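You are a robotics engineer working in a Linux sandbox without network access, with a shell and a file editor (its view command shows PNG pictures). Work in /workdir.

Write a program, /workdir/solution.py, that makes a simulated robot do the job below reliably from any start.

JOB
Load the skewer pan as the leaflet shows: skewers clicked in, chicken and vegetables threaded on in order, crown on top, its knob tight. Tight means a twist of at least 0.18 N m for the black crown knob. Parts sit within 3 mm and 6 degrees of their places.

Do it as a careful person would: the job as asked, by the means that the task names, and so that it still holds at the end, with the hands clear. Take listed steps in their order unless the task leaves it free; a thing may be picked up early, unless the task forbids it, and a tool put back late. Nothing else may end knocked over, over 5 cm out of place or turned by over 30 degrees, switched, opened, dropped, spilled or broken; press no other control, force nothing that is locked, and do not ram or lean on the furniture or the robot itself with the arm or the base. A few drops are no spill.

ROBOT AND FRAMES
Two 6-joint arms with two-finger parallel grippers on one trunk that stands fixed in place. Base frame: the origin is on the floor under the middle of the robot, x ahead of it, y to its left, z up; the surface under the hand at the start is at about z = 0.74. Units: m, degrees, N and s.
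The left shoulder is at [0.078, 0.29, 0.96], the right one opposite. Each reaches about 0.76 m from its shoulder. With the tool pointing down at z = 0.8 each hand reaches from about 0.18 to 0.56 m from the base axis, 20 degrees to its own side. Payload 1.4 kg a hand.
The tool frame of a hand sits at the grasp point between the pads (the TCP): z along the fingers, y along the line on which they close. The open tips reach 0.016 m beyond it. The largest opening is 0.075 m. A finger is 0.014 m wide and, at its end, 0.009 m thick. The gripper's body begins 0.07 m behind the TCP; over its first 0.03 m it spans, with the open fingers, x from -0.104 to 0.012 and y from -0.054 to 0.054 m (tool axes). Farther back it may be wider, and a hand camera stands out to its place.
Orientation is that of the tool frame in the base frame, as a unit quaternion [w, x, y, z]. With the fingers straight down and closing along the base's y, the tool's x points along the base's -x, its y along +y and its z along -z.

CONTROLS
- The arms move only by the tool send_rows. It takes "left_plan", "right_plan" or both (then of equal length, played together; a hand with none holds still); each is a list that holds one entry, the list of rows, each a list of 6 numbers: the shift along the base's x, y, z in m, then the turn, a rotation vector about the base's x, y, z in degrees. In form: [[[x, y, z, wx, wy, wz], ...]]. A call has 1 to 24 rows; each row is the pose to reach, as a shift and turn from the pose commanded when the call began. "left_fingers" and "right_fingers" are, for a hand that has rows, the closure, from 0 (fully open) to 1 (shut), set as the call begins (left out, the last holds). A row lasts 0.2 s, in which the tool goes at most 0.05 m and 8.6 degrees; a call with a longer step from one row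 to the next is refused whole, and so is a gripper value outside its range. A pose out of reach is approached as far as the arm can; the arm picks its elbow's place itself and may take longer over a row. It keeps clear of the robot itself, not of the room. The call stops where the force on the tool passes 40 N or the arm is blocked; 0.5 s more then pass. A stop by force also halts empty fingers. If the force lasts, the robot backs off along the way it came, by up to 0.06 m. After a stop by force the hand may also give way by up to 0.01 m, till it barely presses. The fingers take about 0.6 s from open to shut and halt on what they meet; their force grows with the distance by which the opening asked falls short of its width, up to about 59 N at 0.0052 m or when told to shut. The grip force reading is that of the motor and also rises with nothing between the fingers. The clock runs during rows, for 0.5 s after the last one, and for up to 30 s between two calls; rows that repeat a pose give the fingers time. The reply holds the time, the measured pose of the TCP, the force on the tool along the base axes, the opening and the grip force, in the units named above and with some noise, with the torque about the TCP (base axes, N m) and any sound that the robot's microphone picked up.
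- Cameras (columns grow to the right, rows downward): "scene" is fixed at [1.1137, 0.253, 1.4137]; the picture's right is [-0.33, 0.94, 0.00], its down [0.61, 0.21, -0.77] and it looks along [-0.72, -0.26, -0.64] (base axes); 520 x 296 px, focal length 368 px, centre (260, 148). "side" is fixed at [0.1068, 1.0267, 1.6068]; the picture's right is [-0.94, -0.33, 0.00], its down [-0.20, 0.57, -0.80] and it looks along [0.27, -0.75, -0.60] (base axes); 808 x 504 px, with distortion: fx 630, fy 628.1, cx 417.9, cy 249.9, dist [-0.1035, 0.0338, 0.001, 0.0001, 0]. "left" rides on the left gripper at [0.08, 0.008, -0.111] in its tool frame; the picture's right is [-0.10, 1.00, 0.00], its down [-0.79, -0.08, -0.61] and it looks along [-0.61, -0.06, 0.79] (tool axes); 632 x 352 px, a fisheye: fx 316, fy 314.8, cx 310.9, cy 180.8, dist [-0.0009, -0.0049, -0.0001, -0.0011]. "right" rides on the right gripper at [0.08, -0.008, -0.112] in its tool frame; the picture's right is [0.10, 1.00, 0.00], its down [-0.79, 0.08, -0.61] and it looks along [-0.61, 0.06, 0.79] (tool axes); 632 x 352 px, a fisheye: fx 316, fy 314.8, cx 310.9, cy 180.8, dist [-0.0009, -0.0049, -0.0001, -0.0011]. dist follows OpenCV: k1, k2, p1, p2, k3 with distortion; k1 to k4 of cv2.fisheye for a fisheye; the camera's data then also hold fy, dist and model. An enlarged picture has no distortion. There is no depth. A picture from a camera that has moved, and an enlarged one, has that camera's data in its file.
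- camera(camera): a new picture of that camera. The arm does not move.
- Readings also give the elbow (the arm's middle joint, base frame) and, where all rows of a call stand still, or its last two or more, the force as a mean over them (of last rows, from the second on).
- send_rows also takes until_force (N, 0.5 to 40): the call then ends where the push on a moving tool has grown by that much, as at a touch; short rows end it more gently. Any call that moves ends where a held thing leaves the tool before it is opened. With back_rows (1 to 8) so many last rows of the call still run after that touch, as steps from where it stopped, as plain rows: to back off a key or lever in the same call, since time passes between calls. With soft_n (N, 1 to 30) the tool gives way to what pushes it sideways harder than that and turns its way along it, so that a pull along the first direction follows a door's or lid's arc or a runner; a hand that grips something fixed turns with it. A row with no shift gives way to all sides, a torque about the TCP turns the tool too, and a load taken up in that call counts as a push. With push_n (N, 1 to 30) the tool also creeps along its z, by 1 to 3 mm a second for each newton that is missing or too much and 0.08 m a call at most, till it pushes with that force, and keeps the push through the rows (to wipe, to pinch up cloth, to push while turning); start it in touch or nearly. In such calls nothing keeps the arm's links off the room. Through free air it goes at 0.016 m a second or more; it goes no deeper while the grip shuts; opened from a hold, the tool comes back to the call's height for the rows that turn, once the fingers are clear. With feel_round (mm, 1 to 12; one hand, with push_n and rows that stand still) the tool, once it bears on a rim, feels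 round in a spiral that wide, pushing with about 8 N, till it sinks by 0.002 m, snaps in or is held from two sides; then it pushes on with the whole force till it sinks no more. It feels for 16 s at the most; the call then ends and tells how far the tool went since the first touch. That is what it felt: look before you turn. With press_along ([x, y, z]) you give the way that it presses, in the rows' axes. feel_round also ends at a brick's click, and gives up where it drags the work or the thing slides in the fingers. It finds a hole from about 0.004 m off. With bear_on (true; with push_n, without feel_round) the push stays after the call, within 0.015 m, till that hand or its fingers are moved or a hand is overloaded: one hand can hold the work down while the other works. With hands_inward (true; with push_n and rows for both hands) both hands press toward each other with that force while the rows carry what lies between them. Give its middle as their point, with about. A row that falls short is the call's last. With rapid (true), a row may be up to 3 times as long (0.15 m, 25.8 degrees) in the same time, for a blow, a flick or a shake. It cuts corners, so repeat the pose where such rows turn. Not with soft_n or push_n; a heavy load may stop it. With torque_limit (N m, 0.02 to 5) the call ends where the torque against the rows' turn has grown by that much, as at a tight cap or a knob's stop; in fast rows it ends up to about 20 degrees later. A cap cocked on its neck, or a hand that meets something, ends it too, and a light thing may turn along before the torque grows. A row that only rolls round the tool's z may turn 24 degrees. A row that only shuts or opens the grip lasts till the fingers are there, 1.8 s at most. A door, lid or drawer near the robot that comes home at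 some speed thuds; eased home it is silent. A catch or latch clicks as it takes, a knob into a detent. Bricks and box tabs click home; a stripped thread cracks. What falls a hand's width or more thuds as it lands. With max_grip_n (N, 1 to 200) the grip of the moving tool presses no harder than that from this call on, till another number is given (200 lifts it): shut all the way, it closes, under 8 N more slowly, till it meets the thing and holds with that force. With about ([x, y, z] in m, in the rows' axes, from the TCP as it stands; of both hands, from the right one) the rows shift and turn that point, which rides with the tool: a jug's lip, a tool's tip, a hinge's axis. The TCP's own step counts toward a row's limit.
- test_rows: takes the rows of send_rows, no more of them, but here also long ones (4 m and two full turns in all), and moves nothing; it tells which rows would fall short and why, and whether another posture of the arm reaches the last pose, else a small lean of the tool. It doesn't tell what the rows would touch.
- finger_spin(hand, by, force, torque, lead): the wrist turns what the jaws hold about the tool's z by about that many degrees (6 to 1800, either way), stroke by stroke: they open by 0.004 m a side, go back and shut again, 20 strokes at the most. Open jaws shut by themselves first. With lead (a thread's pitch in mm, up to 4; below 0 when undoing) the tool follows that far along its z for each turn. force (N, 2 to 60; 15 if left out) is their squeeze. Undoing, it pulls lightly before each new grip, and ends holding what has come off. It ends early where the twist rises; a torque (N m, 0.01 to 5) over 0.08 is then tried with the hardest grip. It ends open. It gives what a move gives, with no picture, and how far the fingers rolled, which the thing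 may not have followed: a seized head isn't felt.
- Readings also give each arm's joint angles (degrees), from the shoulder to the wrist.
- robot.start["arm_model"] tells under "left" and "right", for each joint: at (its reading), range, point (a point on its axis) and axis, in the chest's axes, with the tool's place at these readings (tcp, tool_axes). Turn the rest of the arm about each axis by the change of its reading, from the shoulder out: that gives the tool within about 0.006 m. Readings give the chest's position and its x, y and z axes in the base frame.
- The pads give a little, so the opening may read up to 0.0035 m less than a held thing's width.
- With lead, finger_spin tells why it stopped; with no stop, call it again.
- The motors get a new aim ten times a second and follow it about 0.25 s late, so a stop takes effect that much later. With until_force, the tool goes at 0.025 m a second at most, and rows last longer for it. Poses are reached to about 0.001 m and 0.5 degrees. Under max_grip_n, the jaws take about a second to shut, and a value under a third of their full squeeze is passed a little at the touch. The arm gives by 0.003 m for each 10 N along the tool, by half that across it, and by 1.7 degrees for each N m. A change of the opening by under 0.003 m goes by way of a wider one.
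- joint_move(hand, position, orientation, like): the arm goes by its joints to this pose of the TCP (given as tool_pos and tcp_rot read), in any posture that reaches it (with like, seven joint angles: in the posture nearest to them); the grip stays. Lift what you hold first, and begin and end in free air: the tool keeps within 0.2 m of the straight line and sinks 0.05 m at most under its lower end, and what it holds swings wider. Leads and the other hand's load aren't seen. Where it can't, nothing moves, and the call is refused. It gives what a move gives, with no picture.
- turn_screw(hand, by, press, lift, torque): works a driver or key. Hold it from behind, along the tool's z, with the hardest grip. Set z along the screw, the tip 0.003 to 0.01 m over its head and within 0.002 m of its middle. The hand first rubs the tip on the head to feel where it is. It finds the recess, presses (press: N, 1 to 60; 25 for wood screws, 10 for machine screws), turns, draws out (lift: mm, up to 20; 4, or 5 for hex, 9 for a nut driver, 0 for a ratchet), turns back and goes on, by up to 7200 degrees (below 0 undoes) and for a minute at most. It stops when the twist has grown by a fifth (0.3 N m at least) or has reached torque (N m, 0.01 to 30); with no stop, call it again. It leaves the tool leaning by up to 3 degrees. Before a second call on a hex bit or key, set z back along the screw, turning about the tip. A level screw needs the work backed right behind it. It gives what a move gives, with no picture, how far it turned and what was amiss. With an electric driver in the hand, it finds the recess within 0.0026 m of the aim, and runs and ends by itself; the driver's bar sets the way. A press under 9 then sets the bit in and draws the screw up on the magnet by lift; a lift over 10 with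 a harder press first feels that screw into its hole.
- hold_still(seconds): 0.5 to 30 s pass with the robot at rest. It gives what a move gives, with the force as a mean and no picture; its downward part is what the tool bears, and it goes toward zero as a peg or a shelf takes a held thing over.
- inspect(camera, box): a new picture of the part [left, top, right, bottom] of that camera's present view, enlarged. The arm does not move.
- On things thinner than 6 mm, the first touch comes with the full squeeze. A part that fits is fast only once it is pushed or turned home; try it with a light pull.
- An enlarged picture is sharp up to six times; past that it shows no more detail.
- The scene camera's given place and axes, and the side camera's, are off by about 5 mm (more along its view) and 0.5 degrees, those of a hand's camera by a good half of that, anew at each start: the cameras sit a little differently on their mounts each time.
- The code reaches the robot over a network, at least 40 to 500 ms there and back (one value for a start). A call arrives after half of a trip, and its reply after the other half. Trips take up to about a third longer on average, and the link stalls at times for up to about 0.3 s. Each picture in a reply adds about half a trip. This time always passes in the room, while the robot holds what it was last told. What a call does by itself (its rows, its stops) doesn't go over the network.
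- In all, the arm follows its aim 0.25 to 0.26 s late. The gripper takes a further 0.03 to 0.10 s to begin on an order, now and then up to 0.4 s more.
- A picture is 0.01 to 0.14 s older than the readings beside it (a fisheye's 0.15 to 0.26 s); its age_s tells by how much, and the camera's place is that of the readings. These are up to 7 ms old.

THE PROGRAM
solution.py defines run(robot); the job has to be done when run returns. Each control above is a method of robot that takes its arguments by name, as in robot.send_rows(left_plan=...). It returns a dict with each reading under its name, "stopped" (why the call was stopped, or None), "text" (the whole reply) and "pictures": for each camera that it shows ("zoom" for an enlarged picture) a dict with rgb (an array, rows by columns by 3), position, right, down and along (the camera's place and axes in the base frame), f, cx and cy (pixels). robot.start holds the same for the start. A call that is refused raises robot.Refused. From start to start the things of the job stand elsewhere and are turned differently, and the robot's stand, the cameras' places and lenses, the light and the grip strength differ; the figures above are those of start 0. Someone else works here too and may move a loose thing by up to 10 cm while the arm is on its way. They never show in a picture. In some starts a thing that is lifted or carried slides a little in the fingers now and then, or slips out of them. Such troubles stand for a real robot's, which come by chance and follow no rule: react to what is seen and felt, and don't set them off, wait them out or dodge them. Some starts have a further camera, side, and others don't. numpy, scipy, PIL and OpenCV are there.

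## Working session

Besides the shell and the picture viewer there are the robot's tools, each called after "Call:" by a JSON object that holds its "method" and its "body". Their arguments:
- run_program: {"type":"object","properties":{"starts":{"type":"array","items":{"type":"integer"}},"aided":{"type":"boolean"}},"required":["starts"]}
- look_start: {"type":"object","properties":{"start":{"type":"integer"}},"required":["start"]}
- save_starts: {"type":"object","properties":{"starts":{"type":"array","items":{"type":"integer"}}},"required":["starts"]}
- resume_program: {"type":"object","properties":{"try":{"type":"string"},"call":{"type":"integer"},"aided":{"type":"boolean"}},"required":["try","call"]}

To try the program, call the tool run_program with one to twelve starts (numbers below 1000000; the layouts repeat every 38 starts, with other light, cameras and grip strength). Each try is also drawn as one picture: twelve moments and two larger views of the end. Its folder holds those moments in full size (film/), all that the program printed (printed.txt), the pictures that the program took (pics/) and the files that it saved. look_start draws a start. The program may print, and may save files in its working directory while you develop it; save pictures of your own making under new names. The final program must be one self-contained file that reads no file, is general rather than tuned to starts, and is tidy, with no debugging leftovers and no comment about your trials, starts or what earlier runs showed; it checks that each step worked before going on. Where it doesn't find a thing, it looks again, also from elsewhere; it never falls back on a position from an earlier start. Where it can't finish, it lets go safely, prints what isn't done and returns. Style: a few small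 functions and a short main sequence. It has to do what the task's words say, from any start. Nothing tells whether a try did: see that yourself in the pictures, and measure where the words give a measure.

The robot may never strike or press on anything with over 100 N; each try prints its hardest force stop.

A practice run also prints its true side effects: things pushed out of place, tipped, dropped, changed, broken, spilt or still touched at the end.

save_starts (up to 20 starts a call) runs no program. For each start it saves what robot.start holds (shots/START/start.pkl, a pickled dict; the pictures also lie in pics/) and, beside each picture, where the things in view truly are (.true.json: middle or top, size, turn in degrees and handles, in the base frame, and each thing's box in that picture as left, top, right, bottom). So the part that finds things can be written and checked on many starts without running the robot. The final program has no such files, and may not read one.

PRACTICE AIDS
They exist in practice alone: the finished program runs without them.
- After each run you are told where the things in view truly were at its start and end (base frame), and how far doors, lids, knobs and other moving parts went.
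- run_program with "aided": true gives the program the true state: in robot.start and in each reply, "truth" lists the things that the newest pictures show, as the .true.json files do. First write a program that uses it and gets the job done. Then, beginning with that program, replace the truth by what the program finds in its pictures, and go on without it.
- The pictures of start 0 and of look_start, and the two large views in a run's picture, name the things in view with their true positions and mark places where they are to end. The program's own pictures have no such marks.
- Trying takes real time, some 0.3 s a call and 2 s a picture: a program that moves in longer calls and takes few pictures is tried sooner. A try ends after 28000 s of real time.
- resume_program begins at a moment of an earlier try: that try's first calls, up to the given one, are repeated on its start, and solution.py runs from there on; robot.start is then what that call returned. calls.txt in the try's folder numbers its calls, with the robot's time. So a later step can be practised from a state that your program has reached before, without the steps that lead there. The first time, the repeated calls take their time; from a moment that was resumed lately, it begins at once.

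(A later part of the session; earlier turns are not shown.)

```bash
cd /workdir; sed -n 460,900p /tmp/final_test.py
```

```text
SPIGOT, COLLAR, SKEWER, CONE = 0.019, 0.003, 0.128, 0.012
# Heights of the skewers' block, a piece of food, the crown's hub and the knob, and the knob's way on its thread.
BLOCK_TOP, PIECE, HUB, KNOB, THREAD = 0.029, 0.022, 0.018, 0.024, 0.006
BOARD = np.array([0.115, 0.15, 0.01])
BLOCK_HOLES = np.array([[0, -0.045, 0], [0, 0, 0], [0, 0.045, 0]])
# Radius of the cut face, largest radius, and height of the rounding between them.
FOOD = {"squash": (0.0183, 0.0243, 0.007), "courgette": (0.0205, 0.022, 0.0013),
        "chicken": (0.0177, 0.0201, 0.005), "carrot": (0.0155, 0.017, 0.0013)}
# The leaflet's layers from the bottom up, for the sockets in their order.
LAYERS = [("courgette", "squash", "chicken"), ("chicken", "carrot", "courgette"),
          ("carrot", "courgette", "squash"), ("squash", "chicken", "carrot")]


def shifted(edges, by):
    return edges + [by, ORIGIN]


def in_sight(edges, eye, columns):
    """The edge samples that none of the upright cylinders (centre of the top, radius, height) covers."""
    for top, radius, height in columns:
        rays = eye - edges[:, 0]
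        share = np.sum((top - edges[:, 0]) * rays * FLAT, 1) / length(rays * FLAT) ** 2
        low, high = ((top[2] - depth - edges[:, 0, 2]) / np.maximum(rays[:, 2], 1e-6) for depth in (height, 0))
        nearest = edges[:, 0] + np.clip(share, np.maximum(low, 0), high)[:, None] * rays
        edges = edges[(high < 1e-6) | (length((nearest - top) * FLAT) > radius)]
    return edges


def shaft_shape(eye, low=COLLAR):
    return np.vstack([flanks(eye, ORIGIN, [(0.003, low + 0.008), (0.003, SKEWER - CONE)], int((0.125 - low) / 0.007)),
                      flanks(eye, ORIGIN, [(0.003, SKEWER - CONE), (0.0005, SKEWER)], 4)])


def skewer_shape(eye):
    """A skewer, from the underside of its collar."""
    collar = in_sight(ring(UP * COLLAR, 0.011, 30), eye, [(UP * SKEWER, 0.0035, SKEWER)])
    return np.vstack([collar, shaft_shape(eye)])


def rim_shape(eye):
    """The inner edge of the rim, which shows best, and the outer one."""
    return np.vstack([ring(UP * RIM, 0.0957, 40), ring(UP * RIM, 0.1, 20)])


def handle_shape(eye):
    """The pan's handle, which lies along x."""
    corners = np.array([[0.104, 0.013, 0.022], [0.164, 0.013, 0.022], [0.164, -0.013, 0.022], [0.104, -0.013, 0.022]])
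    return np.vstack([line(*corners[k:k + 2], 12 - 6 * (k % 2)) for k in range(3)])


def pan_shape(eye, stacks, crowned):
    """The pan with its handle along x; stacks tells for each socket how many pieces it holds, -1 if no skewer."""
    parts = [rim_shape(eye), flanks(eye, ORIGIN, [(0.006, 0.03), (0.006, SHOULDER)], 12)]
    columns = [(UP * SHOULDER, 0.005, SHOULDER)]
    if crowned:
        parts.append(shifted(crown_shape(eye - UP * SHOULDER), UP * SHOULDER))
        columns += [(UP * (SHOULDER + HUB), 0.012, HUB), (UP * (SHOULDER + HUB + KNOB), 0.008, KNOB)]
    else:
        parts += [ring(UP * SHOULDER, 0.006, 10), ring(UP * STUD_TOP, 0.002, 6),
                  flanks(eye, ORIGIN, [(0.003, SHOULDER + 0.005), (0.003, STUD_TOP - 0.003)], 5)]
    for socket, count in zip(SOCKETS + UP * SOCKET_TOP, stacks):
        if count < 0:
            parts += [ring(socket, 0.01, 24), ring(socket, 0.0045, 8)]
        elif count == 0:
            parts.append(shifted(skewer_shape(eye - socket), socket))
        else:
            parts.append(shifted(shaft_shape(eye - socket, COLLAR + PIECE * count), socket))
            columns.append((socket + UP * (COLLAR + PIECE * count), 0.025, PIECE * count))
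    return in_sight(np.vstack(parts), eye, columns)


def rectangle(corner, count):
    corners = np.array([[1, 1, 1], [-1, 1, 1], [-1, -1, 1], [1, -1, 1]]) * corner
    return np.vstack([line(corners[k - 1], corners[k], int(count * corner[1 - k % 2])) for k in range(4)])


def block_shape(eye):
    return rectangle([0.025, 0.065, BLOCK_TOP], 320)


def board_shape(eye):
    return rectangle(BOARD, 140)


def crown_shape(eye):
    """The crown with its eyelets where the pan has its sockets."""
    parts = [ring(UP * HUB, 0.0125, 24), ring(UP * HUB, 0.0036, 8)]
    for eyelet in SOCKETS:
        out, level = unit(eyelet), UP * 0.004
        sides = level + [[1], [-1]] * np.cross(UP, out) * 0.006
        parts += [ring(eyelet + level, 0.009, 12, bearing(out) - 130, bearing(out) + 130)]
        parts += [ring(eyelet + level, 0.004, 8)] + [line(0.016 * out + side, 0.052 * out + side, 6) for side in sides]
    return in_sight(np.vstack(parts), eye, [(UP * HUB, 0.0125, HUB)])


def knob_shape(eye):
    """The knob's silhouette, with one of its six lobes along x."""
    angles = np.arange(-3.0, 360, 6)
    outline = towards(angles) * (0.01595 + 0.00075 * np.cos(np.radians(6 * angles)))[:, None]
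    edges = np.vstack([line(first, last, 1) for first, last in zip(outline, outline[1:])])
    edges[:, 0, 2] = KNOB - 0.0106 * (edges[:, 0] @ (eye * FLAT) > 0.0003)
    neck = in_sight(ring(ORIGIN, 0.0082, 8, bearing(eye) - 60, bearing(eye) + 60), eye, [(UP * KNOB, 0.017, 0.0106)])
    return np.vstack([edges, neck])


def face_shape(eye, kind):
    """The exact edges of a piece of food on the side towards the eye: its hole, and its cut face if that is round."""
    side, middle = np.sign(eye[2] - PIECE / 2), UP * PIECE / 2
    face = middle + side * middle
    bore = ring(face - side * UP * 0.0018, 0.0037, 12, bearing(eye) + 70, bearing(eye) + 290)
    return np.vstack([ring(face, 0.0055, 16), bore] + [ring(face, FOOD[kind][0], 30)] * (kind != "chicken"))


def edge_on(eye):
    """Whether the faces of a piece of food are seen at too flat an angle to be of use."""
    return abs(eye[2] - PIECE / 2) < PIECE / 2 + 0.12 * length(eye)


def food_shape(eye, kind):
    face, belly, rounding = FOOD[kind]
    profile = np.array([[face, PIECE], [belly, PIECE - rounding], [belly, rounding], [face, 0]])
    out, sight = towards(np.arange(0, 360, 12.0)), unit(eye - UP * PIECE / 2)
    normals = unit(out * abs(sight[2]) - np.sign(sight[2]) * np.outer(out @ sight, UP))
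    radius, height = profile[np.argmax(np.c_[length(normals * FLAT), normals[:, 2]] @ profile.T, 1)].T
    outline = np.stack([out * radius[:, None] + np.outer(height, UP), unit(np.cross(normals, sight))], 1)
    if edge_on(eye):
        return np.vstack([outline, flanks(eye, ORIGIN, profile[1:3], 7)])
    top = UP * PIECE * (sight[2] > 0)
    return np.vstack([outline, flanks(eye, ORIGIN, profile[1:3], 3), ring(top, 0.0042, 8),
                      ring(top, face, 12, bearing(eye) - 90, bearing(eye) + 90)])


class Part:
    """A loose part: its kind, the middle of its underside and its axes."""

    def __init__(self, kind, pos, rot=np.eye(3)):
        self.kind, self.pos, self.rot, self.support = kind, pos, rot, 0.0

    def shape(self, eye):
        if self.kind in FOOD:
            return food_shape(eye, self.kind)
        return {"skewer": skewer_shape, "block": block_shape, "board": board_shape, "crown": crown_shape,
                "knob": knob_shape}[self.kind](eye)

    def size(self):
        """Radius and height of what the fingers take hold of."""
        if self.kind in FOOD:
            return FOOD[self.kind][1], PIECE
        return {"skewer": (0.003, SKEWER), "crown": (0.0125, HUB), "knob": (0.016, KNOB)}[self.kind]

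    def middle(self):
        return self.pos + self.rot[:, 2] * self.size()[1] / 2

    def tilt(self, rot=np.eye(3)):
        """How far it is from upright, also if turned by rot; food is the same either way up."""
        up = rot[2] @ self.rot[:, 2]
        return np.degrees(np.arccos(min(abs(up) if self.kind in FOOD else up, 1)))

    def extent(self, rot=np.eye(3)):
        """How far it reaches above and below its middle, also if turned by rot."""
        (radius, height), tilt = self.size(), np.radians(self.tilt(rot))
        return radius * np.sin(tilt) + height / 2 * abs(np.cos(tilt))

    def columns(self):
        """Upright cylinders (centre of the top, radius) that enclose it."""
        if self.kind == "board":
            return []
        if self.kind == "block":
            return [(self.pos + self.rot @ [x, y, BLOCK_TOP], 0.018)
                    for x in (-0.013, 0.013) for y in np.linspace(-0.053, 0.053, 5)]
        columns = [(self.middle() + UP * self.extent(), max(self.size()[0], 0.006))]
        return columns + [(self.pos + UP * 0.004, 0.071)] * (self.kind == "crown")


def columns_of(parts):
    """Rows of x, y, top and radius: upright cylinders that enclose the parts."""
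    return np.reshape([[*top, radius] for part in parts for top, radius in part.columns()], (-1, 4))


# ---------------------------------------------------------------- measuring

def sight_pan(job, arm, view, doubt=0.0005, found=None):
    """Correct the arm's calibration and the pan's place by a view; tells whether the pan was seen.

    It is sought where it is expected, or else near the pose in which it has been found in this view.
    """
    q = arm.links() - arm.state[:6] - arm.skew

    def place(x):
        pos, axes = arm.camera(x[:18], q + x[18:])
        rot = view.axes @ axes.T
        return view.pos + rot @ (np.r_[x[15:17], TABLE] - pos), rot @ spin(x[17])

    cov = np.diag(np.square([0] * 15 + [doubt, doubt, 400 * doubt] + [0.1] * 6))
    cov[:18, :18] += arm.cov
    x = np.r_[arm.state, np.zeros(6)]
    if found:
        miss, slopes = slopes_of(lambda y: np.r_[place(y)[0] - found[0], 0.2 * turn_of(place(y)[1] @ found[1].T)], x)
        x = x - cov @ slopes.T @ np.linalg.solve(slopes @ cov @ slopes.T + 0.003 ** 2 * np.eye(6), miss)
    x, cov, support = fit(view, job.pan_shape, place, x, cov)
    if support > 0.33:
        arm.state, arm.skew, arm.cov = x[:18], x[18:], cov[:18, :18]
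        view.pos, view.axes = arm.camera(arm.state, q + x[18:])
    return support > 0.33


def locate(view, shape, pos, rot, spread, detail=0.00025):
    """Position, axes and support of a shape near a guess; spread gives the doubt in m and in degrees."""
    def place(x):
        return pos + x[:3], turn(np.radians(x[3:])) @ rot

    x, _, support = fit(view, shape, place, np.zeros(6), np.diag(np.square(spread)), detail)
    return (*place(x), support)


def best_fit(fits):
    return max(fits, key=lambda found: found[2])


def measure(view, part, shift, tilt):
    """Bring a part's pose up to date, given how far it may be off in m and in degrees; tells whether it was seen."""
    spread = [shift, shift, min(shift, 0.005), tilt, tilt, 0.01]
    if part.kind in FOOD:
        tilts = [np.eye(3)] + [turn(0.4 * towards(angle)) for angle in range(0, 360, 60) if tilt > 10]
        fits = [locate(view, part.shape, part.pos, rot @ part.rot, spread, 0.0008) for rot in tilts]
        pos, rot, support = max(fits, key=lambda found: found[2] - 0.05 * (found is not fits[0]))
        if not edge_on((view.pos - pos) @ rot):
            close = locate(view, lambda eye: face_shape(eye, part.kind), pos, rot, [0.0012] * 3 + [3, 3, 0.01])
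            pos, rot, support = *(close[:2] if close[2] > 0.4 else (pos, rot)), (support + close[2]) / 2
    else:
        spread[5] = 0.01 if part.kind == "skewer" else 3 + tilt
        pos, rot, support = locate(view, part.shape, part.pos, part.rot, spread)
    if support > 0.35:
        part.pos, part.rot, part.support = pos, rot, support
    return support > 0.35


def measure_held(arm, view):
    """Measure how the part sits in the fingers, in which it may have slid or turned, and leave it out of the view."""
    (pos, rot), held = arm.pose(), arm.held
    part, pads = Part(held.kind, pos + rot @ held.pos, rot @ held.rot), pos + PADS * rot[:, 2]
    if not measure(view, part, 0.0015, 2) or part.support < 0.75 * held.support:
        axes = [rot[:, 1]] + [part.rot[:, 2]] * (held.kind in ("crown", "knob"))
        angles = np.arange(-84, 85, 12) if held.kind in FOOD else np.arange(-24, 25, 8)
        turns = [turn(axis * angle) for axis in axes for angle in np.radians(angles)]
        guesses = [Part(held.kind, pads + change @ (part.pos - pads), change @ part.rot) for change in turns]
        guesses = [guess for guess in guesses if measure(view, guess, 0.004, 4)]
        part = max([part] + guesses, key=lambda guess: guess.support)
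    if part.support < 0.45:
        raise Trouble("the %s is not seen in the fingers" % held.kind)
    held.pos, held.rot = (part.pos - pos) @ rot, rot.T @ part.rot
    held.support = max(held.support, part.support)
    hide_held(arm, view)


def hide_held(arm, view):
    (pos, rot), held = arm.pose(), arm.held
    radius, height = held.size()
    bodies = [(radius, [UP * -SPIGOT * (held.kind == "skewer"), UP * height])]
    bodies += [(0.011, [ORIGIN, UP * COLLAR])] * (held.kind == "skewer")
    bodies += [(0.009, [ORIGIN, eyelet + UP * 0.004]) for eyelet in SOCKETS if held.kind == "crown"]
    for radius, ends in bodies:
        corners = np.vstack([ring(end, radius + 0.001, 12)[:, 0] for end in ends])
        view.hide((corners @ held.rot.T + held.pos) @ rot.T + pos)


def overview(arm):
    """A whole picture without the held part."""
    view = arm.look()
    if arm.held:
        hide_held(arm, view)
    return view


def viewpoint(arm, point, rot, height, above=14):
    """The pose at that height from which the camera sees the point that many degrees above its picture's middle."""
    lens, sight = rot @ arm.mount[0], rot @ turn([0, np.radians(above - 37.6), 0]) @ UP
    return at_height(point - lens + sight * (height + lens[2] - point[2]) / min(sight[2], -0.3), height), rot


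# ---------------------------------------------------------------- searching

CELL = 0.002
# Height of the outline to search for, the turn after which it repeats, and the radius of a close look.
HARDWARE = {"board": (BOARD[2], 180, None), "block": (BLOCK_TOP, 180, 0.08), "crown": (0.004, 120, 0.08),
            "knob": (KNOB, 60, 0.03)}
# Radius and depth under its top of the rings on which a piece of food shows its colours.
TINT_RINGS = [(0.007, 0), (0.011, 0), (0.015, 0.002), (0.018, 0.006), (0.021, 0.008)]


def blurred(image, width):
    return cv2.blur(image.astype(np.float32), (int(width / CELL) | 1,) * 2)


class Chart:
    """A view redrawn as a map of a level plane, as far as the camera looks down steeply on it."""

    def __init__(self, view, height, reach=0.36):
        steps = np.arange(-reach, reach, CELL)
        self.points = at_height(view.pos, TABLE + height) + np.stack(np.meshgrid(steps, steps, 0), -1)[:, :, 0]
        pixels = view.pixels(self.points)
        self.clear = sample(view.clear, pixels) * (length((self.points - view.pos) * FLAT) < reach)
        self.rgb, self.height = sample(view.rgb, pixels).astype(np.float32), height
        self.grey = np.median(self.rgb[self.clear > 0.5], 0) + 1
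        even = (self.rgb / self.grey).astype(np.float32)
        self.light = even.max(-1)
        self.colour = np.ptp(even, axis=-1) / (self.light + 0.3) * self.clear
        soft = cv2.GaussianBlur(np.sqrt(self.rgb * 128), (0, 0), 0.8)
        self.slopes = [cv2.Sobel(soft, -1, dx, 1 - dx) * 0.25 for dx in (1, 0)]
        self.rough = length(np.dstack(self.slopes))

    def peaks(self, score, least, count):
        """The cells of the highest local maxima."""
        rows, columns = np.nonzero((score >= cv2.dilate(score, np.ones((15, 15)))) & (score > least))
        return sorted(zip(rows, columns), key=lambda cell: -score[cell])[:count]

    def matches(self, shape, period, weight, least):
        """The likeliest poses of a shape that repeats after period degrees, where the weight allows it."""
        edges, (gx, gy), size, maps = shape(UP + 0.001), self.slopes, len(self.clear), []
        edges = edges[np.abs(edges[:, 0, 2] - self.height) < 0.005]
        for nx, ny, _ in towards(np.arange(90.0, 270, 15)).astype(np.float32):
            across = np.maximum(length(gx * nx + gy * ny) - 1.5 * length(gy * nx - gx * ny), 0)
            maps.append(np.pad(cv2.dilate(across / (across + 8) * self.clear, np.ones((2, 2))), 100))
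        best, angles = 0 * self.clear, 0 * self.clear
        for angle in np.arange(0, period, 0.25 / length(edges[:, 0] * FLAT).max()):
            spots, ways = (edges @ spin(angle).T).transpose(1, 2, 0)
            cells = zip(np.rint(bearing(ways) / 15).astype(int) % 12, *np.rint(spots[:2] / CELL).astype(int) + 100)
            score = sum(maps[way][y:y + size, x:x + size] for way, x, y in cells) / len(edges) * np.clip(weight, 0, 1)
            best, angles = np.maximum(best, score), np.where(score > best, angle, angles)
        return [(at_height(self.points[cell], TABLE), spin(angles[cell])) for cell in self.peaks(best, least, 2)]

    def holes(self):
        """Where there are even, coloured discs with a dark middle."""
        def around(image, radius):
            return [np.roll(image, tuple(shift), (0, 1))
                    for shift in np.rint(towards(np.arange(0, 360, 30.0))[:, :2] * radius / CELL).astype(int)]

        rim = np.sort(around(cv2.blur(self.light * self.clear, (2, 2)), 0.01), 0)[1]
        depth = (rim - cv2.GaussianBlur(self.light, (0, 0), 0.7)) / (rim + 0.3) * self.clear
        colour = np.mean(around(self.colour, 0.01) + around(self.colour, 0.016), 0)
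        return [self.points[cell] for cell in self.peaks(depth * np.minimum(colour / 0.07, 1), 0.24, 14)]


def kind_of(view, top, grey):
    """Which food has its hole at this point, by its strongest tints; None if it is like none."""
    pixels = view.pixels(np.vstack([ring(top - UP * depth, radius, 24)[:, 0] for radius, depth in TINT_RINGS]))
    pixels = pixels[sample(view.clear, pixels) > 0.5]
    if len(pixels) < 40:
        return None
    red, yellow = np.percentile(-np.diff(np.log((sample(view.rgb, pixels) + 5.0) / grey ** 0.8)), 95, axis=0)
    if yellow < 0.24:
        return "chicken" if red > 0.14 else None
    if red < 0.2 and yellow < 0.8:
        return "courgette"
    return "squash" if yellow > 2.8 * red else "carrot"


def looks_like(view, part, grey):
    return kind_of(view, part.middle() + UP * PIECE / 2, grey) == part.kind


def spot_pan(job, view, *guesses):
    """The pan's position and, but for a third of a turn, its axes, if it is anywhere in the view."""
    def shape(eye):
        tops = [(socket + UP * (SOCKET_TOP + COLLAR + PIECE * (count - 1)), LAYERS[count - 1][index])
                for index, (socket, count) in enumerate(zip(SOCKETS, job.stacks)) if count > 0]
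        return np.vstack([job.pan_shape(eye)] + [shifted(food_shape(eye - seat, kind), seat) for seat, kind in tops])

    chart, fits = Chart(view, RIM), [(None, None, 0.4)]
    matches = chart.matches(rim_shape, 1, 1.5 * blurred((chart.light < 0.8) * chart.clear, 0.12), 0.22)
    for guess in [pos for pos, _ in matches] + list(guesses):
        pos, rot, support = best_fit(locate(view, rim_shape, guess + (view.pos - guess) * share, np.eye(3),
                                            [0.012] * 3 + [3, 3, 0.01]) for share in (-0.06, 0, 0.06))
        if support > 0.25:
            fits += [locate(view, shape, pos, rot @ spin(angle), [0.004] * 3 + [2.5, 2.5, 4])
                     for angle in job.right.state[17] + np.arange(-60, 60, 10)]
    for _ in range(2 if best_fit(fits)[0] is not None else 0):
        fits.append(locate(view, shape, *best_fit(fits)[:2], [0.005] * 3 + [3, 3, 3]))
    pos, rot, support = best_fit(fits)
    return None if pos is None else (pos, rot)


def spot_food(job, arm, view):
    chart = Chart(view, PIECE + 0.005)
    arm.grey = chart.grey
    for top in chart.holes():
        if room_at(top, columns_of(job.loose("block", *FOOD))) > 0.008:
            close = arm.look(top, 0.04)
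            part = Part(kind_of(close, top, arm.grey), top - UP * PIECE)
            if part.kind and measure(close, part, 0.003, 15) and part.support > 0.55 and part.tilt() < 38:
                job.parts.append(part)


def likeness(job, chart, kind):
    """For each cell, whether the colours and the things already known allow it to be the middle of such a part."""
    if kind == "board":
        return 1.5 * blurred((chart.light > 1.15) * chart.clear, 0.1)
    weight = 8 * blurred(chart.colour, 0.04) - 0.4 if kind == "block" else 1.6 - 10 * blurred(chart.colour, 0.03)
    if kind == "knob":
        weight = np.min([weight, 2.2 - 1.5 * blurred(chart.light, 0.02), 1.8 - blurred(chart.rough, 0.014) / 6], 0)
    return weight * (room_at(chart.points, job.columns(*job.loose(kind))) > 0.008)


def unevenness(view, point):
    """How much the colours vary on a small level disc; a plain top differs by that from a printed picture."""
    colours = sample(view.rgb, view.pixels(point + fan(np.array([0.003, 0.007, 0.011]), np.arange(0, 360, 22.5)))) + 1.0
    return np.max(colours.std(0) / colours.mean(0))


def variants(kind, pos, rot):
    """A sighting, and those that could be mistaken for it: the block slid lengthwise, the knob turned."""
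    if kind == "block":
        return [Part(kind, pos + rot[:, 1] * shift, rot) for shift in (0, -0.02, 0.02)]
    return [Part(kind, pos, rot @ spin(angle)) for angle in ((0, -20, 20) if kind == "knob" else (0,))]


def spot_hardware(job, arm, view, kind):
    """Look for a part of which there is one, and keep the most convincing sighting."""
    (height, period, radius), best = HARDWARE[kind], max([0.42] + [part.support for part in job.loose(kind)])
    if best >= 0.7:
        return
    chart = Chart(view, height)
    for pos, rot in chart.matches(Part(kind, ORIGIN).shape, period, likeness(job, chart, kind), 0.35):
        close = arm.look(pos + UP * height, radius) if radius else view
        for part in variants(kind, pos, rot):
            measure(close, part, 0.005 if kind == "block" else 0.003, 1)
            outline = part.shape(UP + 0.001)[:, 0] @ part.rot.T + part.pos
            part.support *= sample(close.clear, close.pixels(outline)).mean()
            part.support -= kind == "knob" and max(unevenness(close, part.pos + UP * KNOB) - 0.13, 0)
            if part.support > best:
                job.parts, best = [other for other in job.parts if other.kind != kind] + [part], part.support


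def skewer_at(arm, hole):
    """The skewer that stands in a hole, if one is seen there."""
    part = Part("skewer", hole)
    return part if measure(arm.look(hole + UP * 0.05, 0.08), part, 0.002, 1) and part.support > 0.5 else None


def spot_skewers(job, arm, view):
    for block in job.loose("block") if job.missing()["skewer"] else []:
```

```bash
cd /workdir; sed -n 900,1400p /tmp/final_test.py
```

```text
    for block in job.loose("block") if job.missing()["skewer"] else []:
        for hole in block.pos + BLOCK_HOLES @ block.rot.T + UP * BLOCK_TOP:
            unknown = all(length((other.pos - hole) * FLAT) > 0.025 for other in job.loose("skewer"))
            if unknown and view.shows(hole) and (part := skewer_at(arm, hole)):
                job.parts.append(part)


# ---------------------------------------------------------------- planning

EASY_REACH, PINCH = 0.51, 0.028
# Held by its rim the pan trails: it turns by the moment of the shift about its middle, over this radius squared.
GYRATION = 0.0707
# The leans of the hand for work on the pan, and for handling at the limits of the reach as well.
WORKING_LEANS = (10, 15, 20, 5, 25, 0, 30, 35, -10, 40, 45)
LEANS = WORKING_LEANS + (-20, -25, -29, -32)
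# For sliding a piece: the roll of the hand and its leans. Rolled, it reaches farthest.
SLIDING = [(0, (0, -10, -20, -25, -30)), (90, (45, 50, 55, 60, 65)), (-90, (45, 50, 55, 60, 65))]
# The edges of the box round the hand that the robot keeps away from its own body, in the tool frame.
GUARD = np.mgrid[0.021:1, -0.06:0.06:2j, -0.1:0.016:12j].reshape(3, -1).T


class Job:
    """The arms and what is known of the table."""

    def __init__(self, robot):
        self.right, self.left = Arm(robot, "right"), Arm(robot, "left")
        self.parts, self.stacks, self.mounted, self.surveys = [], [-1, -1, -1], [], 0
        self.current, self.sounds = None, [[], [], []]
        self.places, self.botched, self.occupied = [], [], []

    def attend(self, index):
        """Turn to a socket: what is heard from now on comes from its skewer."""
        self.current, self.right.heard = index, self.sounds[index]

    def clicked(self, index):
        return self.sounds[index][-1:] == ["snap"]

    def missing(self):
        """How many parts of each kind are still needed and not found."""
        needed = [layer[index] for index, count in enumerate(self.stacks) for layer in LAYERS[max(count, 0):]]
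        needed += ["skewer"] * self.stacks.count(-1) + [kind for kind in ("crown", "knob") if kind not in self.mounted]
        return Counter(needed) - Counter(part.kind for part in self.parts + [self.right.held] if part)

    def pan(self):
        return np.r_[self.right.state[15:17], TABLE], spin(self.right.state[17])

    def pan_shape(self, eye):
        return pan_shape(eye, self.stacks, "crown" in self.mounted)

    def socket(self, index):
        pos, rot = self.pan()
        return pos + rot @ SOCKETS[index] + UP * SOCKET_TOP

    def next_seat(self, index):
        return self.socket(index) + UP * (COLLAR + PIECE * self.stacks[index])

    def loose(self, *kinds):
        return [part for part in self.parts if part.kind in kinds]

    def without(self, *parts):
        """The job as it would be with these parts out of the way."""
        other = copy(self)
        other.parts = [part for part in self.parts if part not in parts]
        return other

    def on_table(self, points):
        """Which of the points lie between places where parts have been seen."""
        return Delaunay(self.places).find_simplex(points[..., :2]) >= 0

    def off_board(self, points):
        """How far the points are outside the board's edge."""
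        for board in self.loose("board"):
            beyond = np.abs((points - board.pos) @ board.rot)[..., :2] - BOARD[:2]
            return length(np.maximum(beyond, 0)) + np.minimum(beyond.max(-1), 0)
        return np.ones(points.shape[:-1])

    def columns(self, without=None):
        """Rows of x, y, top and radius: upright cylinders that enclose everything but the one part or stack."""
        pos, rot = self.pan()
        columns = [(pos + rot @ [reach, 0, RIM], radius) for reach, radius in PAN_DISCS]
        columns += [(pos + UP * STUD_TOP, 0.006)] + [(arm.base + UP * 1.05, 0.06) for arm in (self.left, self.right)]
        for index, count in enumerate(self.stacks):
            columns += [(self.socket(index) + UP * SKEWER * (count >= 0), 0.006), (self.socket(index), 0.011)]
            if count > 0 and index != without:
                columns.append((self.socket(index) + UP * (COLLAR + PIECE * count), 0.025))
        return np.vstack([[[*top, radius] for top, radius in columns],
                          columns_of(part for part in self.parts if part is not without)])


@lru_cache
def hand_points(gap):
    """Points on the fingers, the body, the motor and the camera, in the tool frame."""
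    points = []
    for z in np.linspace(-0.06, 0.016, 9):
        width = np.interp(z, [-0.052, -0.04, -0.02, 0, 0.016], [0.1, 0.07, 0.04, 0.02, 0.007])
        for y in gap / 2, gap / 2 + np.interp(z, [-0.06, 0, 0.016], [0.026, 0.011, 0.007]):
            points += [(x, side * y, z) for x in np.linspace(-width, 0.007, int(width / 0.009) + 2) for side in (-1, 1)]
    body = np.mgrid[-0.104:0.01:15j, -0.042:0.042:11j, -0.087:-0.067:2j].reshape(3, -1).T
    motor = [ring(np.array([-0.044, 0, z]), 0.032, 12)[:, 0] for z in (-0.11, -0.14, -0.17)]
    stalk = line([-0.01, 0, -0.114], [0.08, 0, -0.114], 11)[:, 0]
    camera = np.mgrid[-0.014:0.014:4j, -0.022:0.022:6j, -0.014:0.014:2j].reshape(3, -1).T @ turn([0, 0.656, 0])
    return np.vstack([points, body, *motor, stalk, camera + [0.09, 0, -0.122]])


def clearance(job, pos, rot, gap, columns, sight=None):
    """How far the hand stays from the cylinders, the robot's beam and, but for the fingertips, table and board.

    With sight, a point, the cylinders must also keep clear of the camera's view of it.
    """
    local = hand_points(gap)
    points = local @ rot.T + pos
    x, _, z = np.vstack([points, GUARD @ rot.T + pos]).T
    beam = np.hypot(np.maximum(x - BEAM[0], 0), np.maximum(np.maximum(BEAM[1] - z, z - BEAM[2]), 0)).min()
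    low = points[(local[:, 2] < -0.03) & (points[:, 2] < TABLE + 0.04)]
    floor = (low[:, 2] - TABLE - BOARD[2] * (job.off_board(low) < 0.005)).min(initial=1.0)
    room = min(np.interp(beam, [0.013, 0.024, 0.04], [0, 0.003, 0.015]), floor - 0.003)
    if sight is not None:
        lens = pos + rot @ [0.08, 0, -0.112]
        points = np.vstack([points, np.linspace(lens, sight + 0.04 * unit(lens - sight), 20) + UP * 0.01])
    near = columns[length(columns[:, :2] - pos[:2]) < 0.19 + columns[:, 3]].T[..., None]
    x, y, z = points.T
    return np.maximum(np.hypot(x - near[0], y - near[1]) - near[3], z - near[2]).min(initial=room)


def grasp_point(part, rot):
    """Where the TCP takes hold of a part.

    A skewer is taken so far down that the camera sees its foot, and food close to the robot with the very tips.
    """
    depth = np.interp(lean_of(rot), [20, 30, 40], [0.053, 0.06, 0.075])
    height = {"skewer": SKEWER - depth, "crown": 0.016, "knob": 0.0185}.get(part.kind, PIECE / 2)
    short = (part.kind in FOOD) * np.interp(lean_of(rot), [-32, -25, -12], [0.008, 0.003, 0])
    return part.pos + part.rot[:, 2] * height - short * unit(rot[:, 0] * FLAT) - (PADS + short / 2) * rot[:, 2]


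def opening_for(part, rot=attitude(0, 0)):
    return min(2 * part.size()[0] + np.interp(lean_of(rot), [-20, -12], [0.018, 0.024]), OPENING)


def approach(arm, part, rot):
    """The poses on the way to a part: to look at it, above it, and at it."""
    grasp, top = grasp_point(part, rot), part.middle()[2] + part.extent()
    above = grasp + way_out(rot) * (top + 0.035 - grasp[2])
    look = viewpoint(arm, part.pos + UP * 0.02, rot, top + 0.06, 18 if lean_of(rot) > -22 else 26)
    return [look, (above, rot), (grasp, rot)]


def taking(job, arm, part):
    """A leg is a function that gives for an attitude the poses to reach and the room that they leave.

    This one takes a part: squarely, with no finger on the board's edge, and not in a way that has failed before.
    """
    def leg(rot):
        poses, gap = approach(arm, part, rot), opening_for(part, rot)
        rooms = [np.interp(abs(rot[:, 1] @ part.rot[:, 2]), [0.13, 0.25, 0.45], [0.015, 0.004, 0])]
        rooms += [0.002 for axes in botched if np.trace(axes.T @ rot) > 2.85]
        if job.off_board(part.pos) > 0.015:
            tips = poses[2][0] + np.array([[0, gap / 2 + 0.005, 0.012], [0, -gap / 2 - 0.005, 0.012]]) @ rot.T
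            rooms.append(max(job.off_board(tips).min() - 0.004, 0.004))
        return poses, min(rooms + [clearance(job, *pose, gap, columns) for pose in poses[::2] if min(rooms) > 0])

    columns = job.columns(without=part)
    botched = [rot for pos, rot in job.botched if length((pos - part.pos) * FLAT) < 0.025]
    return leg


def putting(job, part, seat, top, without=None):
    """The leg that brings a part down on a seat, with the TCP coming from the height top, and the seat in view."""
    def leg(rot):
        pos = grasp_point(Part(part.kind, seat), rot)
        poses = [(at_height(pos, top), rot), (pos, rot)]
        poses += [swung(seat, *pose, angle) for pose in poses for angle in (-30, 35) if part.kind == "knob"]
        room = clearance(job, pos, rot, opening_for(part) - 0.004, columns, seat)
        steepness = np.interp(lean_of(rot), [-20, -5, 30, 45], [0.006, 0.015, 0.015, 0.005])
        return poses, min(room, steepness)

    columns = job.columns(without)
    return leg


def clutching(job, hold, side=0.0, shift=ORIGIN, twist=0.0):
    """The leg that grips the pan or a skewer in it, so far to the side of hold, and then moves the pan."""
    def leg(rot):
        point = hold + side * rot[:, 1]
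        pos, others = point - PADS * rot[:, 2], columns[length(columns[:, :2] - point[:2]) > columns[:, 3]]
        last = swung(middle + shift, pos + shift, rot, twist)
        trail = np.cross(spin(twist / 2) @ (point - middle), shift)[2] / GYRATION ** 2
        room = np.interp(abs(trail - np.radians(twist)), [0.1, 0.3], [0.015, 0])
        room = room and min(room, clearance(job, pos, rot, PINCH, others), clearance(job, *last, PINCH, loose))
        return [(pos, rot), (pos + UP * 0.06, rot), last, (last[0] + UP * 0.04, last[1])], room

    middle, columns = job.pan()[0], job.columns()
    loose = columns[length(columns[:, :2] - middle[:2]) > 0.101]
    return leg


def sliding(job, part, shift, roll):
    """The leg that sets the shut fingertips on a piece of food, with the hand rolled about them, and slides it."""
    def leg(level):
        rot = level @ spin(roll)
        pos = part.pos + UP * PIECE - rot @ (0.016 * UP - 0.005 * unit(rot[2] * FLAT))
        poses = [(pos + way_out(rot) * 0.03, rot), (pos, rot), (pos + shift, rot)]
        return poses, min(clearance(job, *pose, 0.0, columns) for pose in poses[1:])

    columns = job.columns(without=part)
    return leg


def ease(arm, poses):
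    """From 0, if a pose is out of reach, to 1, if the elbow is well bent in all of them."""
    postures = list(takewhile(lambda q: q is not None, (arm.solve(*pose, arm.middle, bend=27) for pose in poses)))
    return len(postures) == len(poses) and np.interp(min(q[2] for q in postures), [27, 34, 54], [0.15, 0.2, 1])


def best_heading(arm, point, lean, leg):
    """Of the attitudes with this lean, the one in which a leg is roomiest and well within reach; and its rating."""
    rated, best = [], (0.0, None)
    for swerve in np.arange(-105, 120, 15) - bearing(point - arm.base) % 15:
        rot = attitude(bearing(point - arm.base) + swerve, lean)
        poses, room = leg(rot)
        rated.append((min(room, 0.015) * (1 - 0.002 * abs(swerve)), swerve, rot, poses))
    for rating, _, rot, poses in sorted(rated, reverse=True):
        if rating > best[0]:
            rating *= ease(arm, poses)
            best = (rating, rot) if rating > best[0] else best
    return best


def plan(arm, *stages, leans=LEANS):
    """The rating and the first attitude of the best way through stages, each a point and a leg.

    All stages lean alike, so that a part stays level. The attitude is None if there is no way.
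    """
    best = 0.0003, None
    for lean in leans:
        found = []
        for point, leg in stages:
            if best[0] < 0.011 and all(rating > 1.15 * best[0] for rating, _ in found):
                found.append(best_heading(arm, point, lean, leg))
        if found and (rating := min(rating for rating, _ in found)) > 1.15 * best[0]:
            best = rating, found[0][1]
    return best


def best_take(job, part):
    """The rating and the attitude of the best way for either hand to take a part, and that hand's arm."""
    options = [(*plan(arm, (part.pos, taking(job, arm, part))), arm) for arm in (job.left, job.right)]
    return max(options, key=lambda option: option[0])


def best_pass(job, part, goals):
    """Like best_take, for a hand that can also set the part upright on one of the goals; None if neither can."""
    for goal in goals:
        legs = {arm: ((part.pos, taking(job, arm, part)), (goal, putting(job, part, goal, TABLE + 0.08, part)))
                for arm in (job.left, job.right)}
        best = max(((*plan(arm, *stages), arm) for arm, stages in legs.items()), key=lambda option: option[0])
        if best[0] > 0.003:
            return best
    return None


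def room_at(points, columns):
    """How far each point is from the nearest cylinder, seen from above."""
    return (length(points[..., None, :2] - columns[:, :2]) - columns[:, 3]).min(-1, initial=1.0)


def free_spots(job, part, goal, avoid=np.zeros((0, 4))):
    """Some places near a goal where the part can be laid flat."""
    grid = np.mgrid[BEAM[0] + 0.08:0.7:0.01, -0.5:0.5:0.01, TABLE:1].reshape(3, -1).T
    radius = 0.07 if part.kind == "crown" else 0.025
    room = room_at(grid, np.vstack([job.columns(part), avoid, *job.occupied])) - radius
    usable, spots = (room > 0.02) & (np.abs(job.off_board(grid)) > radius + 0.012) & job.on_table(grid), []
    for spot in grid[usable][np.argsort((length(grid - goal) - 2 * np.minimum(room, 0.05))[usable])]:
        if len(spots) < 8 and all(length(spot - other) > 0.04 for other in spots):
            spots.append(spot + UP * BOARD[2] * (job.off_board(spot) < 0))
    return spots


def best_slide(job, part):
    """The rating and the attitude of the best way to slide a piece of food to a handier place, the arm and the leg."""
    def awkwardness(points):
        far = np.min([length((points - arm.base) * FLAT) for arm in (job.left, job.right)], 0) - 0.6
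        near = BEAM[0] + 0.1 - points[..., 0]
        return np.maximum(far, 0) + np.maximum(near, 0) - 0.5 * np.minimum(room_at(points, columns), 0.06)

    columns, shifts = job.columns(part), fan(np.arange(0.02, 0.13, 0.01), np.arange(0, 360, 15))
    track = part.pos + np.linspace(0.3, 1, 8)[:, None, None] * shifts
    free = np.minimum(room_at(track, columns), job.off_board(track)).min(0) > part.size()[0] + 0.002
    gains = (awkwardness(part.pos) - awkwardness(track[-1]) - 0.15 * length(shifts)) * free * job.on_table(track[-1])
    if gains.max() <= 0.008:
        return 0, None, None, None
    legs = [(sliding(job, part, shifts[np.argmax(gains)], roll), leans) for roll, leans in SLIDING]
    return max(((*plan(arm, (part.pos, leg), leans=leans), arm, leg)
                for arm in (job.left, job.right) for leg, leans in legs), key=lambda option: option[0])


def pan_track(job, shift, twist):
    """Cylinders that cover the ground which the pan and its handle sweep, in the order of the move."""
    pos, rot = job.pan()
    return np.array([[*(pos + shift * share + spin(twist * share) @ rot[:, 0] * reach), radius]
                     for share in np.linspace(0.2, 1, 7) for reach, radius in PAN_DISCS])


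def remoteness(job, shift, twist):
    """How far beyond easy reach the pan would be after a move; a socket behind the post makes it worse."""
    out = (job.pan()[0] + shift - job.right.base) * FLAT
    aside = (job.right.state[17] + twist + bearing(SOCKETS[0]) - bearing(out) + 60) % 120 - 60
    return np.interp(length(out) + 0.07 * (1 - abs(aside) / 60) - EASY_REACH, [0, 0.04, 1], [0, 0.04, 2])


def pan_moves(job):
    """The moves that bring the pan into easier reach, best first: shift, twist and the small parts in its way."""
    pos, small, fixed = job.pan()[0], job.loose("knob", *FOOD), columns_of(job.loose("block", "crown"))
    shifts = fan(np.arange(0.01, 0.22, 0.01), bearing(job.right.base - pos) + np.arange(-90, 91, 7.5))
    moves, staying = {}, remoteness(job, ORIGIN, 0) - 0.015
    for shift, twist in product(shifts[job.on_table(pos + shifts + 0.05 * unit(shifts))], range(-45, 46, 15)):
        cost = remoteness(job, shift, twist) + 0.05 * length(shift) + 0.015 * (twist != 0) + 0.0002 * abs(twist)
        if length(shift) > 0.00085 * abs(twist) and cost < (best := moves.get(twist, [staying])[0]):
            track = pan_track(job, shift, twist)
            if (np.minimum(room_at(track, fixed), job.off_board(track[:, :3])) - track[:, 3]).min() > 0.008:
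                track[-len(PAN_DISCS):, 3] += 0.015
                blockers = [part for part in small if room_at(part.pos, track) < part.size()[0] + 0.012]
                if cost + 0.008 * len(blockers) < best:
                    moves[twist] = cost + 0.008 * len(blockers), shift, twist, blockers
    return [move[1:] for move in sorted(moves.values(), key=lambda move: move[0])]


def towing(job, shift, twist):
    """The rating, attitude and leg of the best hold for a move of the pan: by its post, or by its rim to turn it."""
    middle = job.pan()[0]
    holds = [(middle + UP * 0.013, side) for side in (-0.098, 0.098)] if twist else [(middle + UP * 0.118, 0.0)]
    legs = [clutching(job, *hold, shift, twist) for hold in holds]
    return max(((*plan(job.right, (middle, leg)), leg) for leg in legs), key=lambda option: option[0])


# ---------------------------------------------------------------- handling

HANDOVER = np.array([0.33, 0.02, TABLE])
SQUEEZE = {"skewer": 200, "knob": 30}
# Where a part that does not go on is tried next: along and across the hand's heading, in units of its tolerance.
ASIDES = [(0, 0, 0), (1, 0, 0), (-1, 0, 0), (0, 1, 0), (0, -1, 0), (2, 0, 0), (-2, 0, 0)]


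def raised(arm, pos, rot, height):
    """Joint angles high above a pose, clear of the robot and leaning more if the reach requires it."""
    out = (pos - arm.base) * FLAT
    pos = at_height(arm.base + unit(out) * max(length(out), 0.25), max(height, pos[2]))
    for more in range(0, 70, 4):
        lean = turn(np.cross(unit(out), UP) * np.radians(more))
        q = arm.solve(pos - unit(out) * 0.0004 * more, lean @ rot, arm.middle, margin=3.0, bend=42)
        if q is not None:
            return q
    raise Trouble("the %s arm does not reach over %s" % (arm.side, np.round(pos, 2)))


def travel(arm, pos, rot):
    """Go to a pose over the top of everything on the table."""
    height = 1.0 if arm.held and arm.held.kind == "skewer" else 0.97
    end = arm.solve(pos, rot, arm.middle, margin=0.0)
    if end is None:
        raise Trouble("the %s arm does not reach %s" % (arm.side, np.round(pos, 2)))
    arm.swing(raised(arm, *arm.pose(), height), raised(arm, pos, rot, height), end)


def park(arm):
    outward = np.sign(arm.base[1]) * (50 if arm.side == "left" else 20)
    pos = arm.base + 0.28 * towards(outward) + UP
    if length(arm.pose()[0] - pos) > 0.03:
        travel(arm, pos, attitude(outward, 0))


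def carry(job, arm, pos, rot):
    """Bring the held part to a pose, low over the table for as far as that way is clear."""
    (start, axes), path, radius = arm.pose(), [arm.links()], max(radius for _, radius in arm.held.columns())
    foot = start + axes @ arm.held.middle() - UP * arm.held.extent(axes)
    way, swing, lift = (pos - start) * FLAT, turn_of(rot @ axes.T), UP * (TABLE + 0.055 - foot[2])
    columns = job.columns() + [0, 0, 0, 0.02]
    count = int(max(length(way) / 0.035, np.degrees(length(swing)) / 6.5)) + 1
    for share in np.arange(1, count + 1) / count if abs(lift[2]) < 0.03 and arm.held.kind != "skewer" else []:
        pose = start + way * share + lift, turn(swing * share) @ axes
        room = room_at(foot + way * share, columns[columns[:, 2] > TABLE + 0.043]) - radius
        if min(room, clearance(job, *pose, arm.gap, columns)) < 0.01 or (q := arm.solve(*pose, path[-1])) is None:
            break
        path.append(q)
    if len(path) > 1:
        arm.follow(eased(path))
    if len(path) > count:
        arm.go(pos, rot)
    else:
        travel(arm, pos, rot)


def see_again(job, arm, part, shift, tilt):
    """Measure a part anew and return the view; what the robot's beam hides is taken to lie flat on the table."""
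    view = arm.look(part.pos + UP * 0.018, 0.07 if part.kind == "crown" else 0.045 + shift)
    inward = lean_of(arm.pose()[1]) < -5
    hidden = inward and not view.shows(part.pos + [-0.01, 0, 0.018])
    if not hidden and not (measure(view, part, shift, tilt) and (shift < 0.006 or part.support > 0.45)):
        raise Trouble("the %s is not where it was" % part.kind)
    if inward and part.pos[0] < BEAM[0] + 0.06 and job.off_board(part.pos) > 0.025:
        part.pos = at_height(view.point(view.pixels(part.middle()), TABLE + part.size()[1] / 2), TABLE)
        part.rot = spin(bearing(part.rot[:, 0]))
    return view


def grasp(job, arm, part, rot):
    """Look at a part, bring the fingers round it and close them; a way that fails is kept in mind."""
    def miss(shift, tilt):
        """See the part anew; how far the hand is from where it should take it."""
        view = see_again(job, arm, part, shift, tilt)
        if part.kind in FOOD and shift > 0.005 and -1 < lean_of(rot) < 32 and not looks_like(view, part, arm.grey):
            raise Trouble("the %s is something else" % part.kind)
        return arm.pose()[0] - grasp_point(part, rot)

    park(job.left if arm is job.right else job.right)
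    arm.opening = opening_for(part, rot)
    job.botched.append((part.pos, rot))
    travel(arm, *approach(arm, part, rot)[0])
    miss(0.007, 6 if part.kind in FOOD else 2)
    arm.go(*approach(arm, part, rot)[1])
    for _ in range(3):
        arm.lower(grasp_point(part, rot) + way_out(rot) * 0.01, rot)
        left = miss(0.003, 2)
        if left[2] > 0.018 and arm.reply[arm.side + "_wrist_force"][2] > 10:
            raise Trouble("the hand meets something beside the %s" % part.kind)
        if length(left - way_out(rot) * left[2]) < 0.0025:
            break
    for deeper in 0.001, 0.005:
        arm.go(grasp_point(part, rot) - way_out(rot) * deeper, rot, step=0.005, free=False)
        if (left := miss(0.002, 2))[2] < 0.003:
            break
    if length(left) > 0.009 or left[2] > 0.007:
        raise Trouble("the fingers do not get round the %s" % part.kind)
    arm.grip(0, max_grip_n=SQUEEZE.get(part.kind, 45))
    if not grips(arm, part):
        arm.grip(opening_for(part))
        raise Trouble("the fingers have missed the %s" % part.kind)
    pos, axes = arm.pose()
    aside = (grasp_point(part, axes) - pos) @ axes * [0, 1, 0]
    arm.held = Part(part.kind, (part.pos - pos) @ axes - aside, axes.T @ part.rot)
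    arm.held.support = 0.7


def take(job, arm, part, rot):
    """Grasp a part, lift it and make sure that it has come along."""
    grasp(job, arm, part, rot)
    job.parts.remove(part)
    arm.go(arm.pose()[0] + (UP if part.kind == "skewer" else way_out(rot)) * 0.035, rot, step=0.012)
    if not grips(arm, part):
        raise Trouble("the %s has not come along" % part.kind)
    job.botched.pop()


def grips(arm, part):
    """Whether the opening is that of fingers which hold the part."""
    return max(2 * part.size()[0] - 0.009, 0.002) < arm.gap < 2 * part.size()[0] + 0.006


def holding(arm, pos, rot):
    """The pose of the tool that gives the held part this position with the tool turned so."""
    return pos - rot @ arm.held.pos, rot


def upright(job, arm, rot):
    """The nearest attitude in which the held part stands upright, the crown with its eyelets over the skewers."""
    axis = rot @ arm.held.rot[:, 2]
    rot = turn(unit(np.cross(axis, UP)) * np.arccos(min(axis[2], 1))) @ rot
    twist = bearing(job.pan()[1][:, 0]) - bearing(rot @ arm.held.rot[:, 0])
    return spin((twist + 60) % 120 - 60) @ rot if arm.held.kind == "crown" else rot


def offset(arm, seat):
    pos, rot = arm.pose()
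    return pos + rot @ arm.held.pos - seat


def check(job, arm, close=True):
    """See the held part and the pan in one picture; tells whether the pan was seen."""
    view = arm.look(offset(arm, -UP * 0.005), 0.07 if arm.held.kind == "crown" else 0.05) if close else arm.look()
    measure_held(arm, view)
    return sight_pan(job, arm, view, 0.0003 if close else 0.002)


def line_up(job, spot, rot, tolerance):
    """Bring the held part to hover just over spot(); returns the attitude in which it is upright there."""
    arm = job.right
    for height in [0.014] + [0.008] * 5:
        if length(turn_of(upright(job, arm, rot) @ rot.T)) > np.radians(15):
            raise Trouble("the %s has turned in the fingers" % arm.held.kind)
        rot = upright(job, arm, rot)
        arm.lower(*holding(arm, spot() + UP * height, rot))
        if not check(job, arm) and not check(job, arm, close=False):
            raise Trouble("the pan is not where it was")
        if height < 0.01 and length(offset(arm, spot()) * FLAT) < tolerance:
            break
    return rot


def slip_on(job, seat, rot, entry, depth, tolerance, home=lambda rot: True):
    """Line the held part up over seat() and lower it; it meets its counterpart at entry, and is in after depth.
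```

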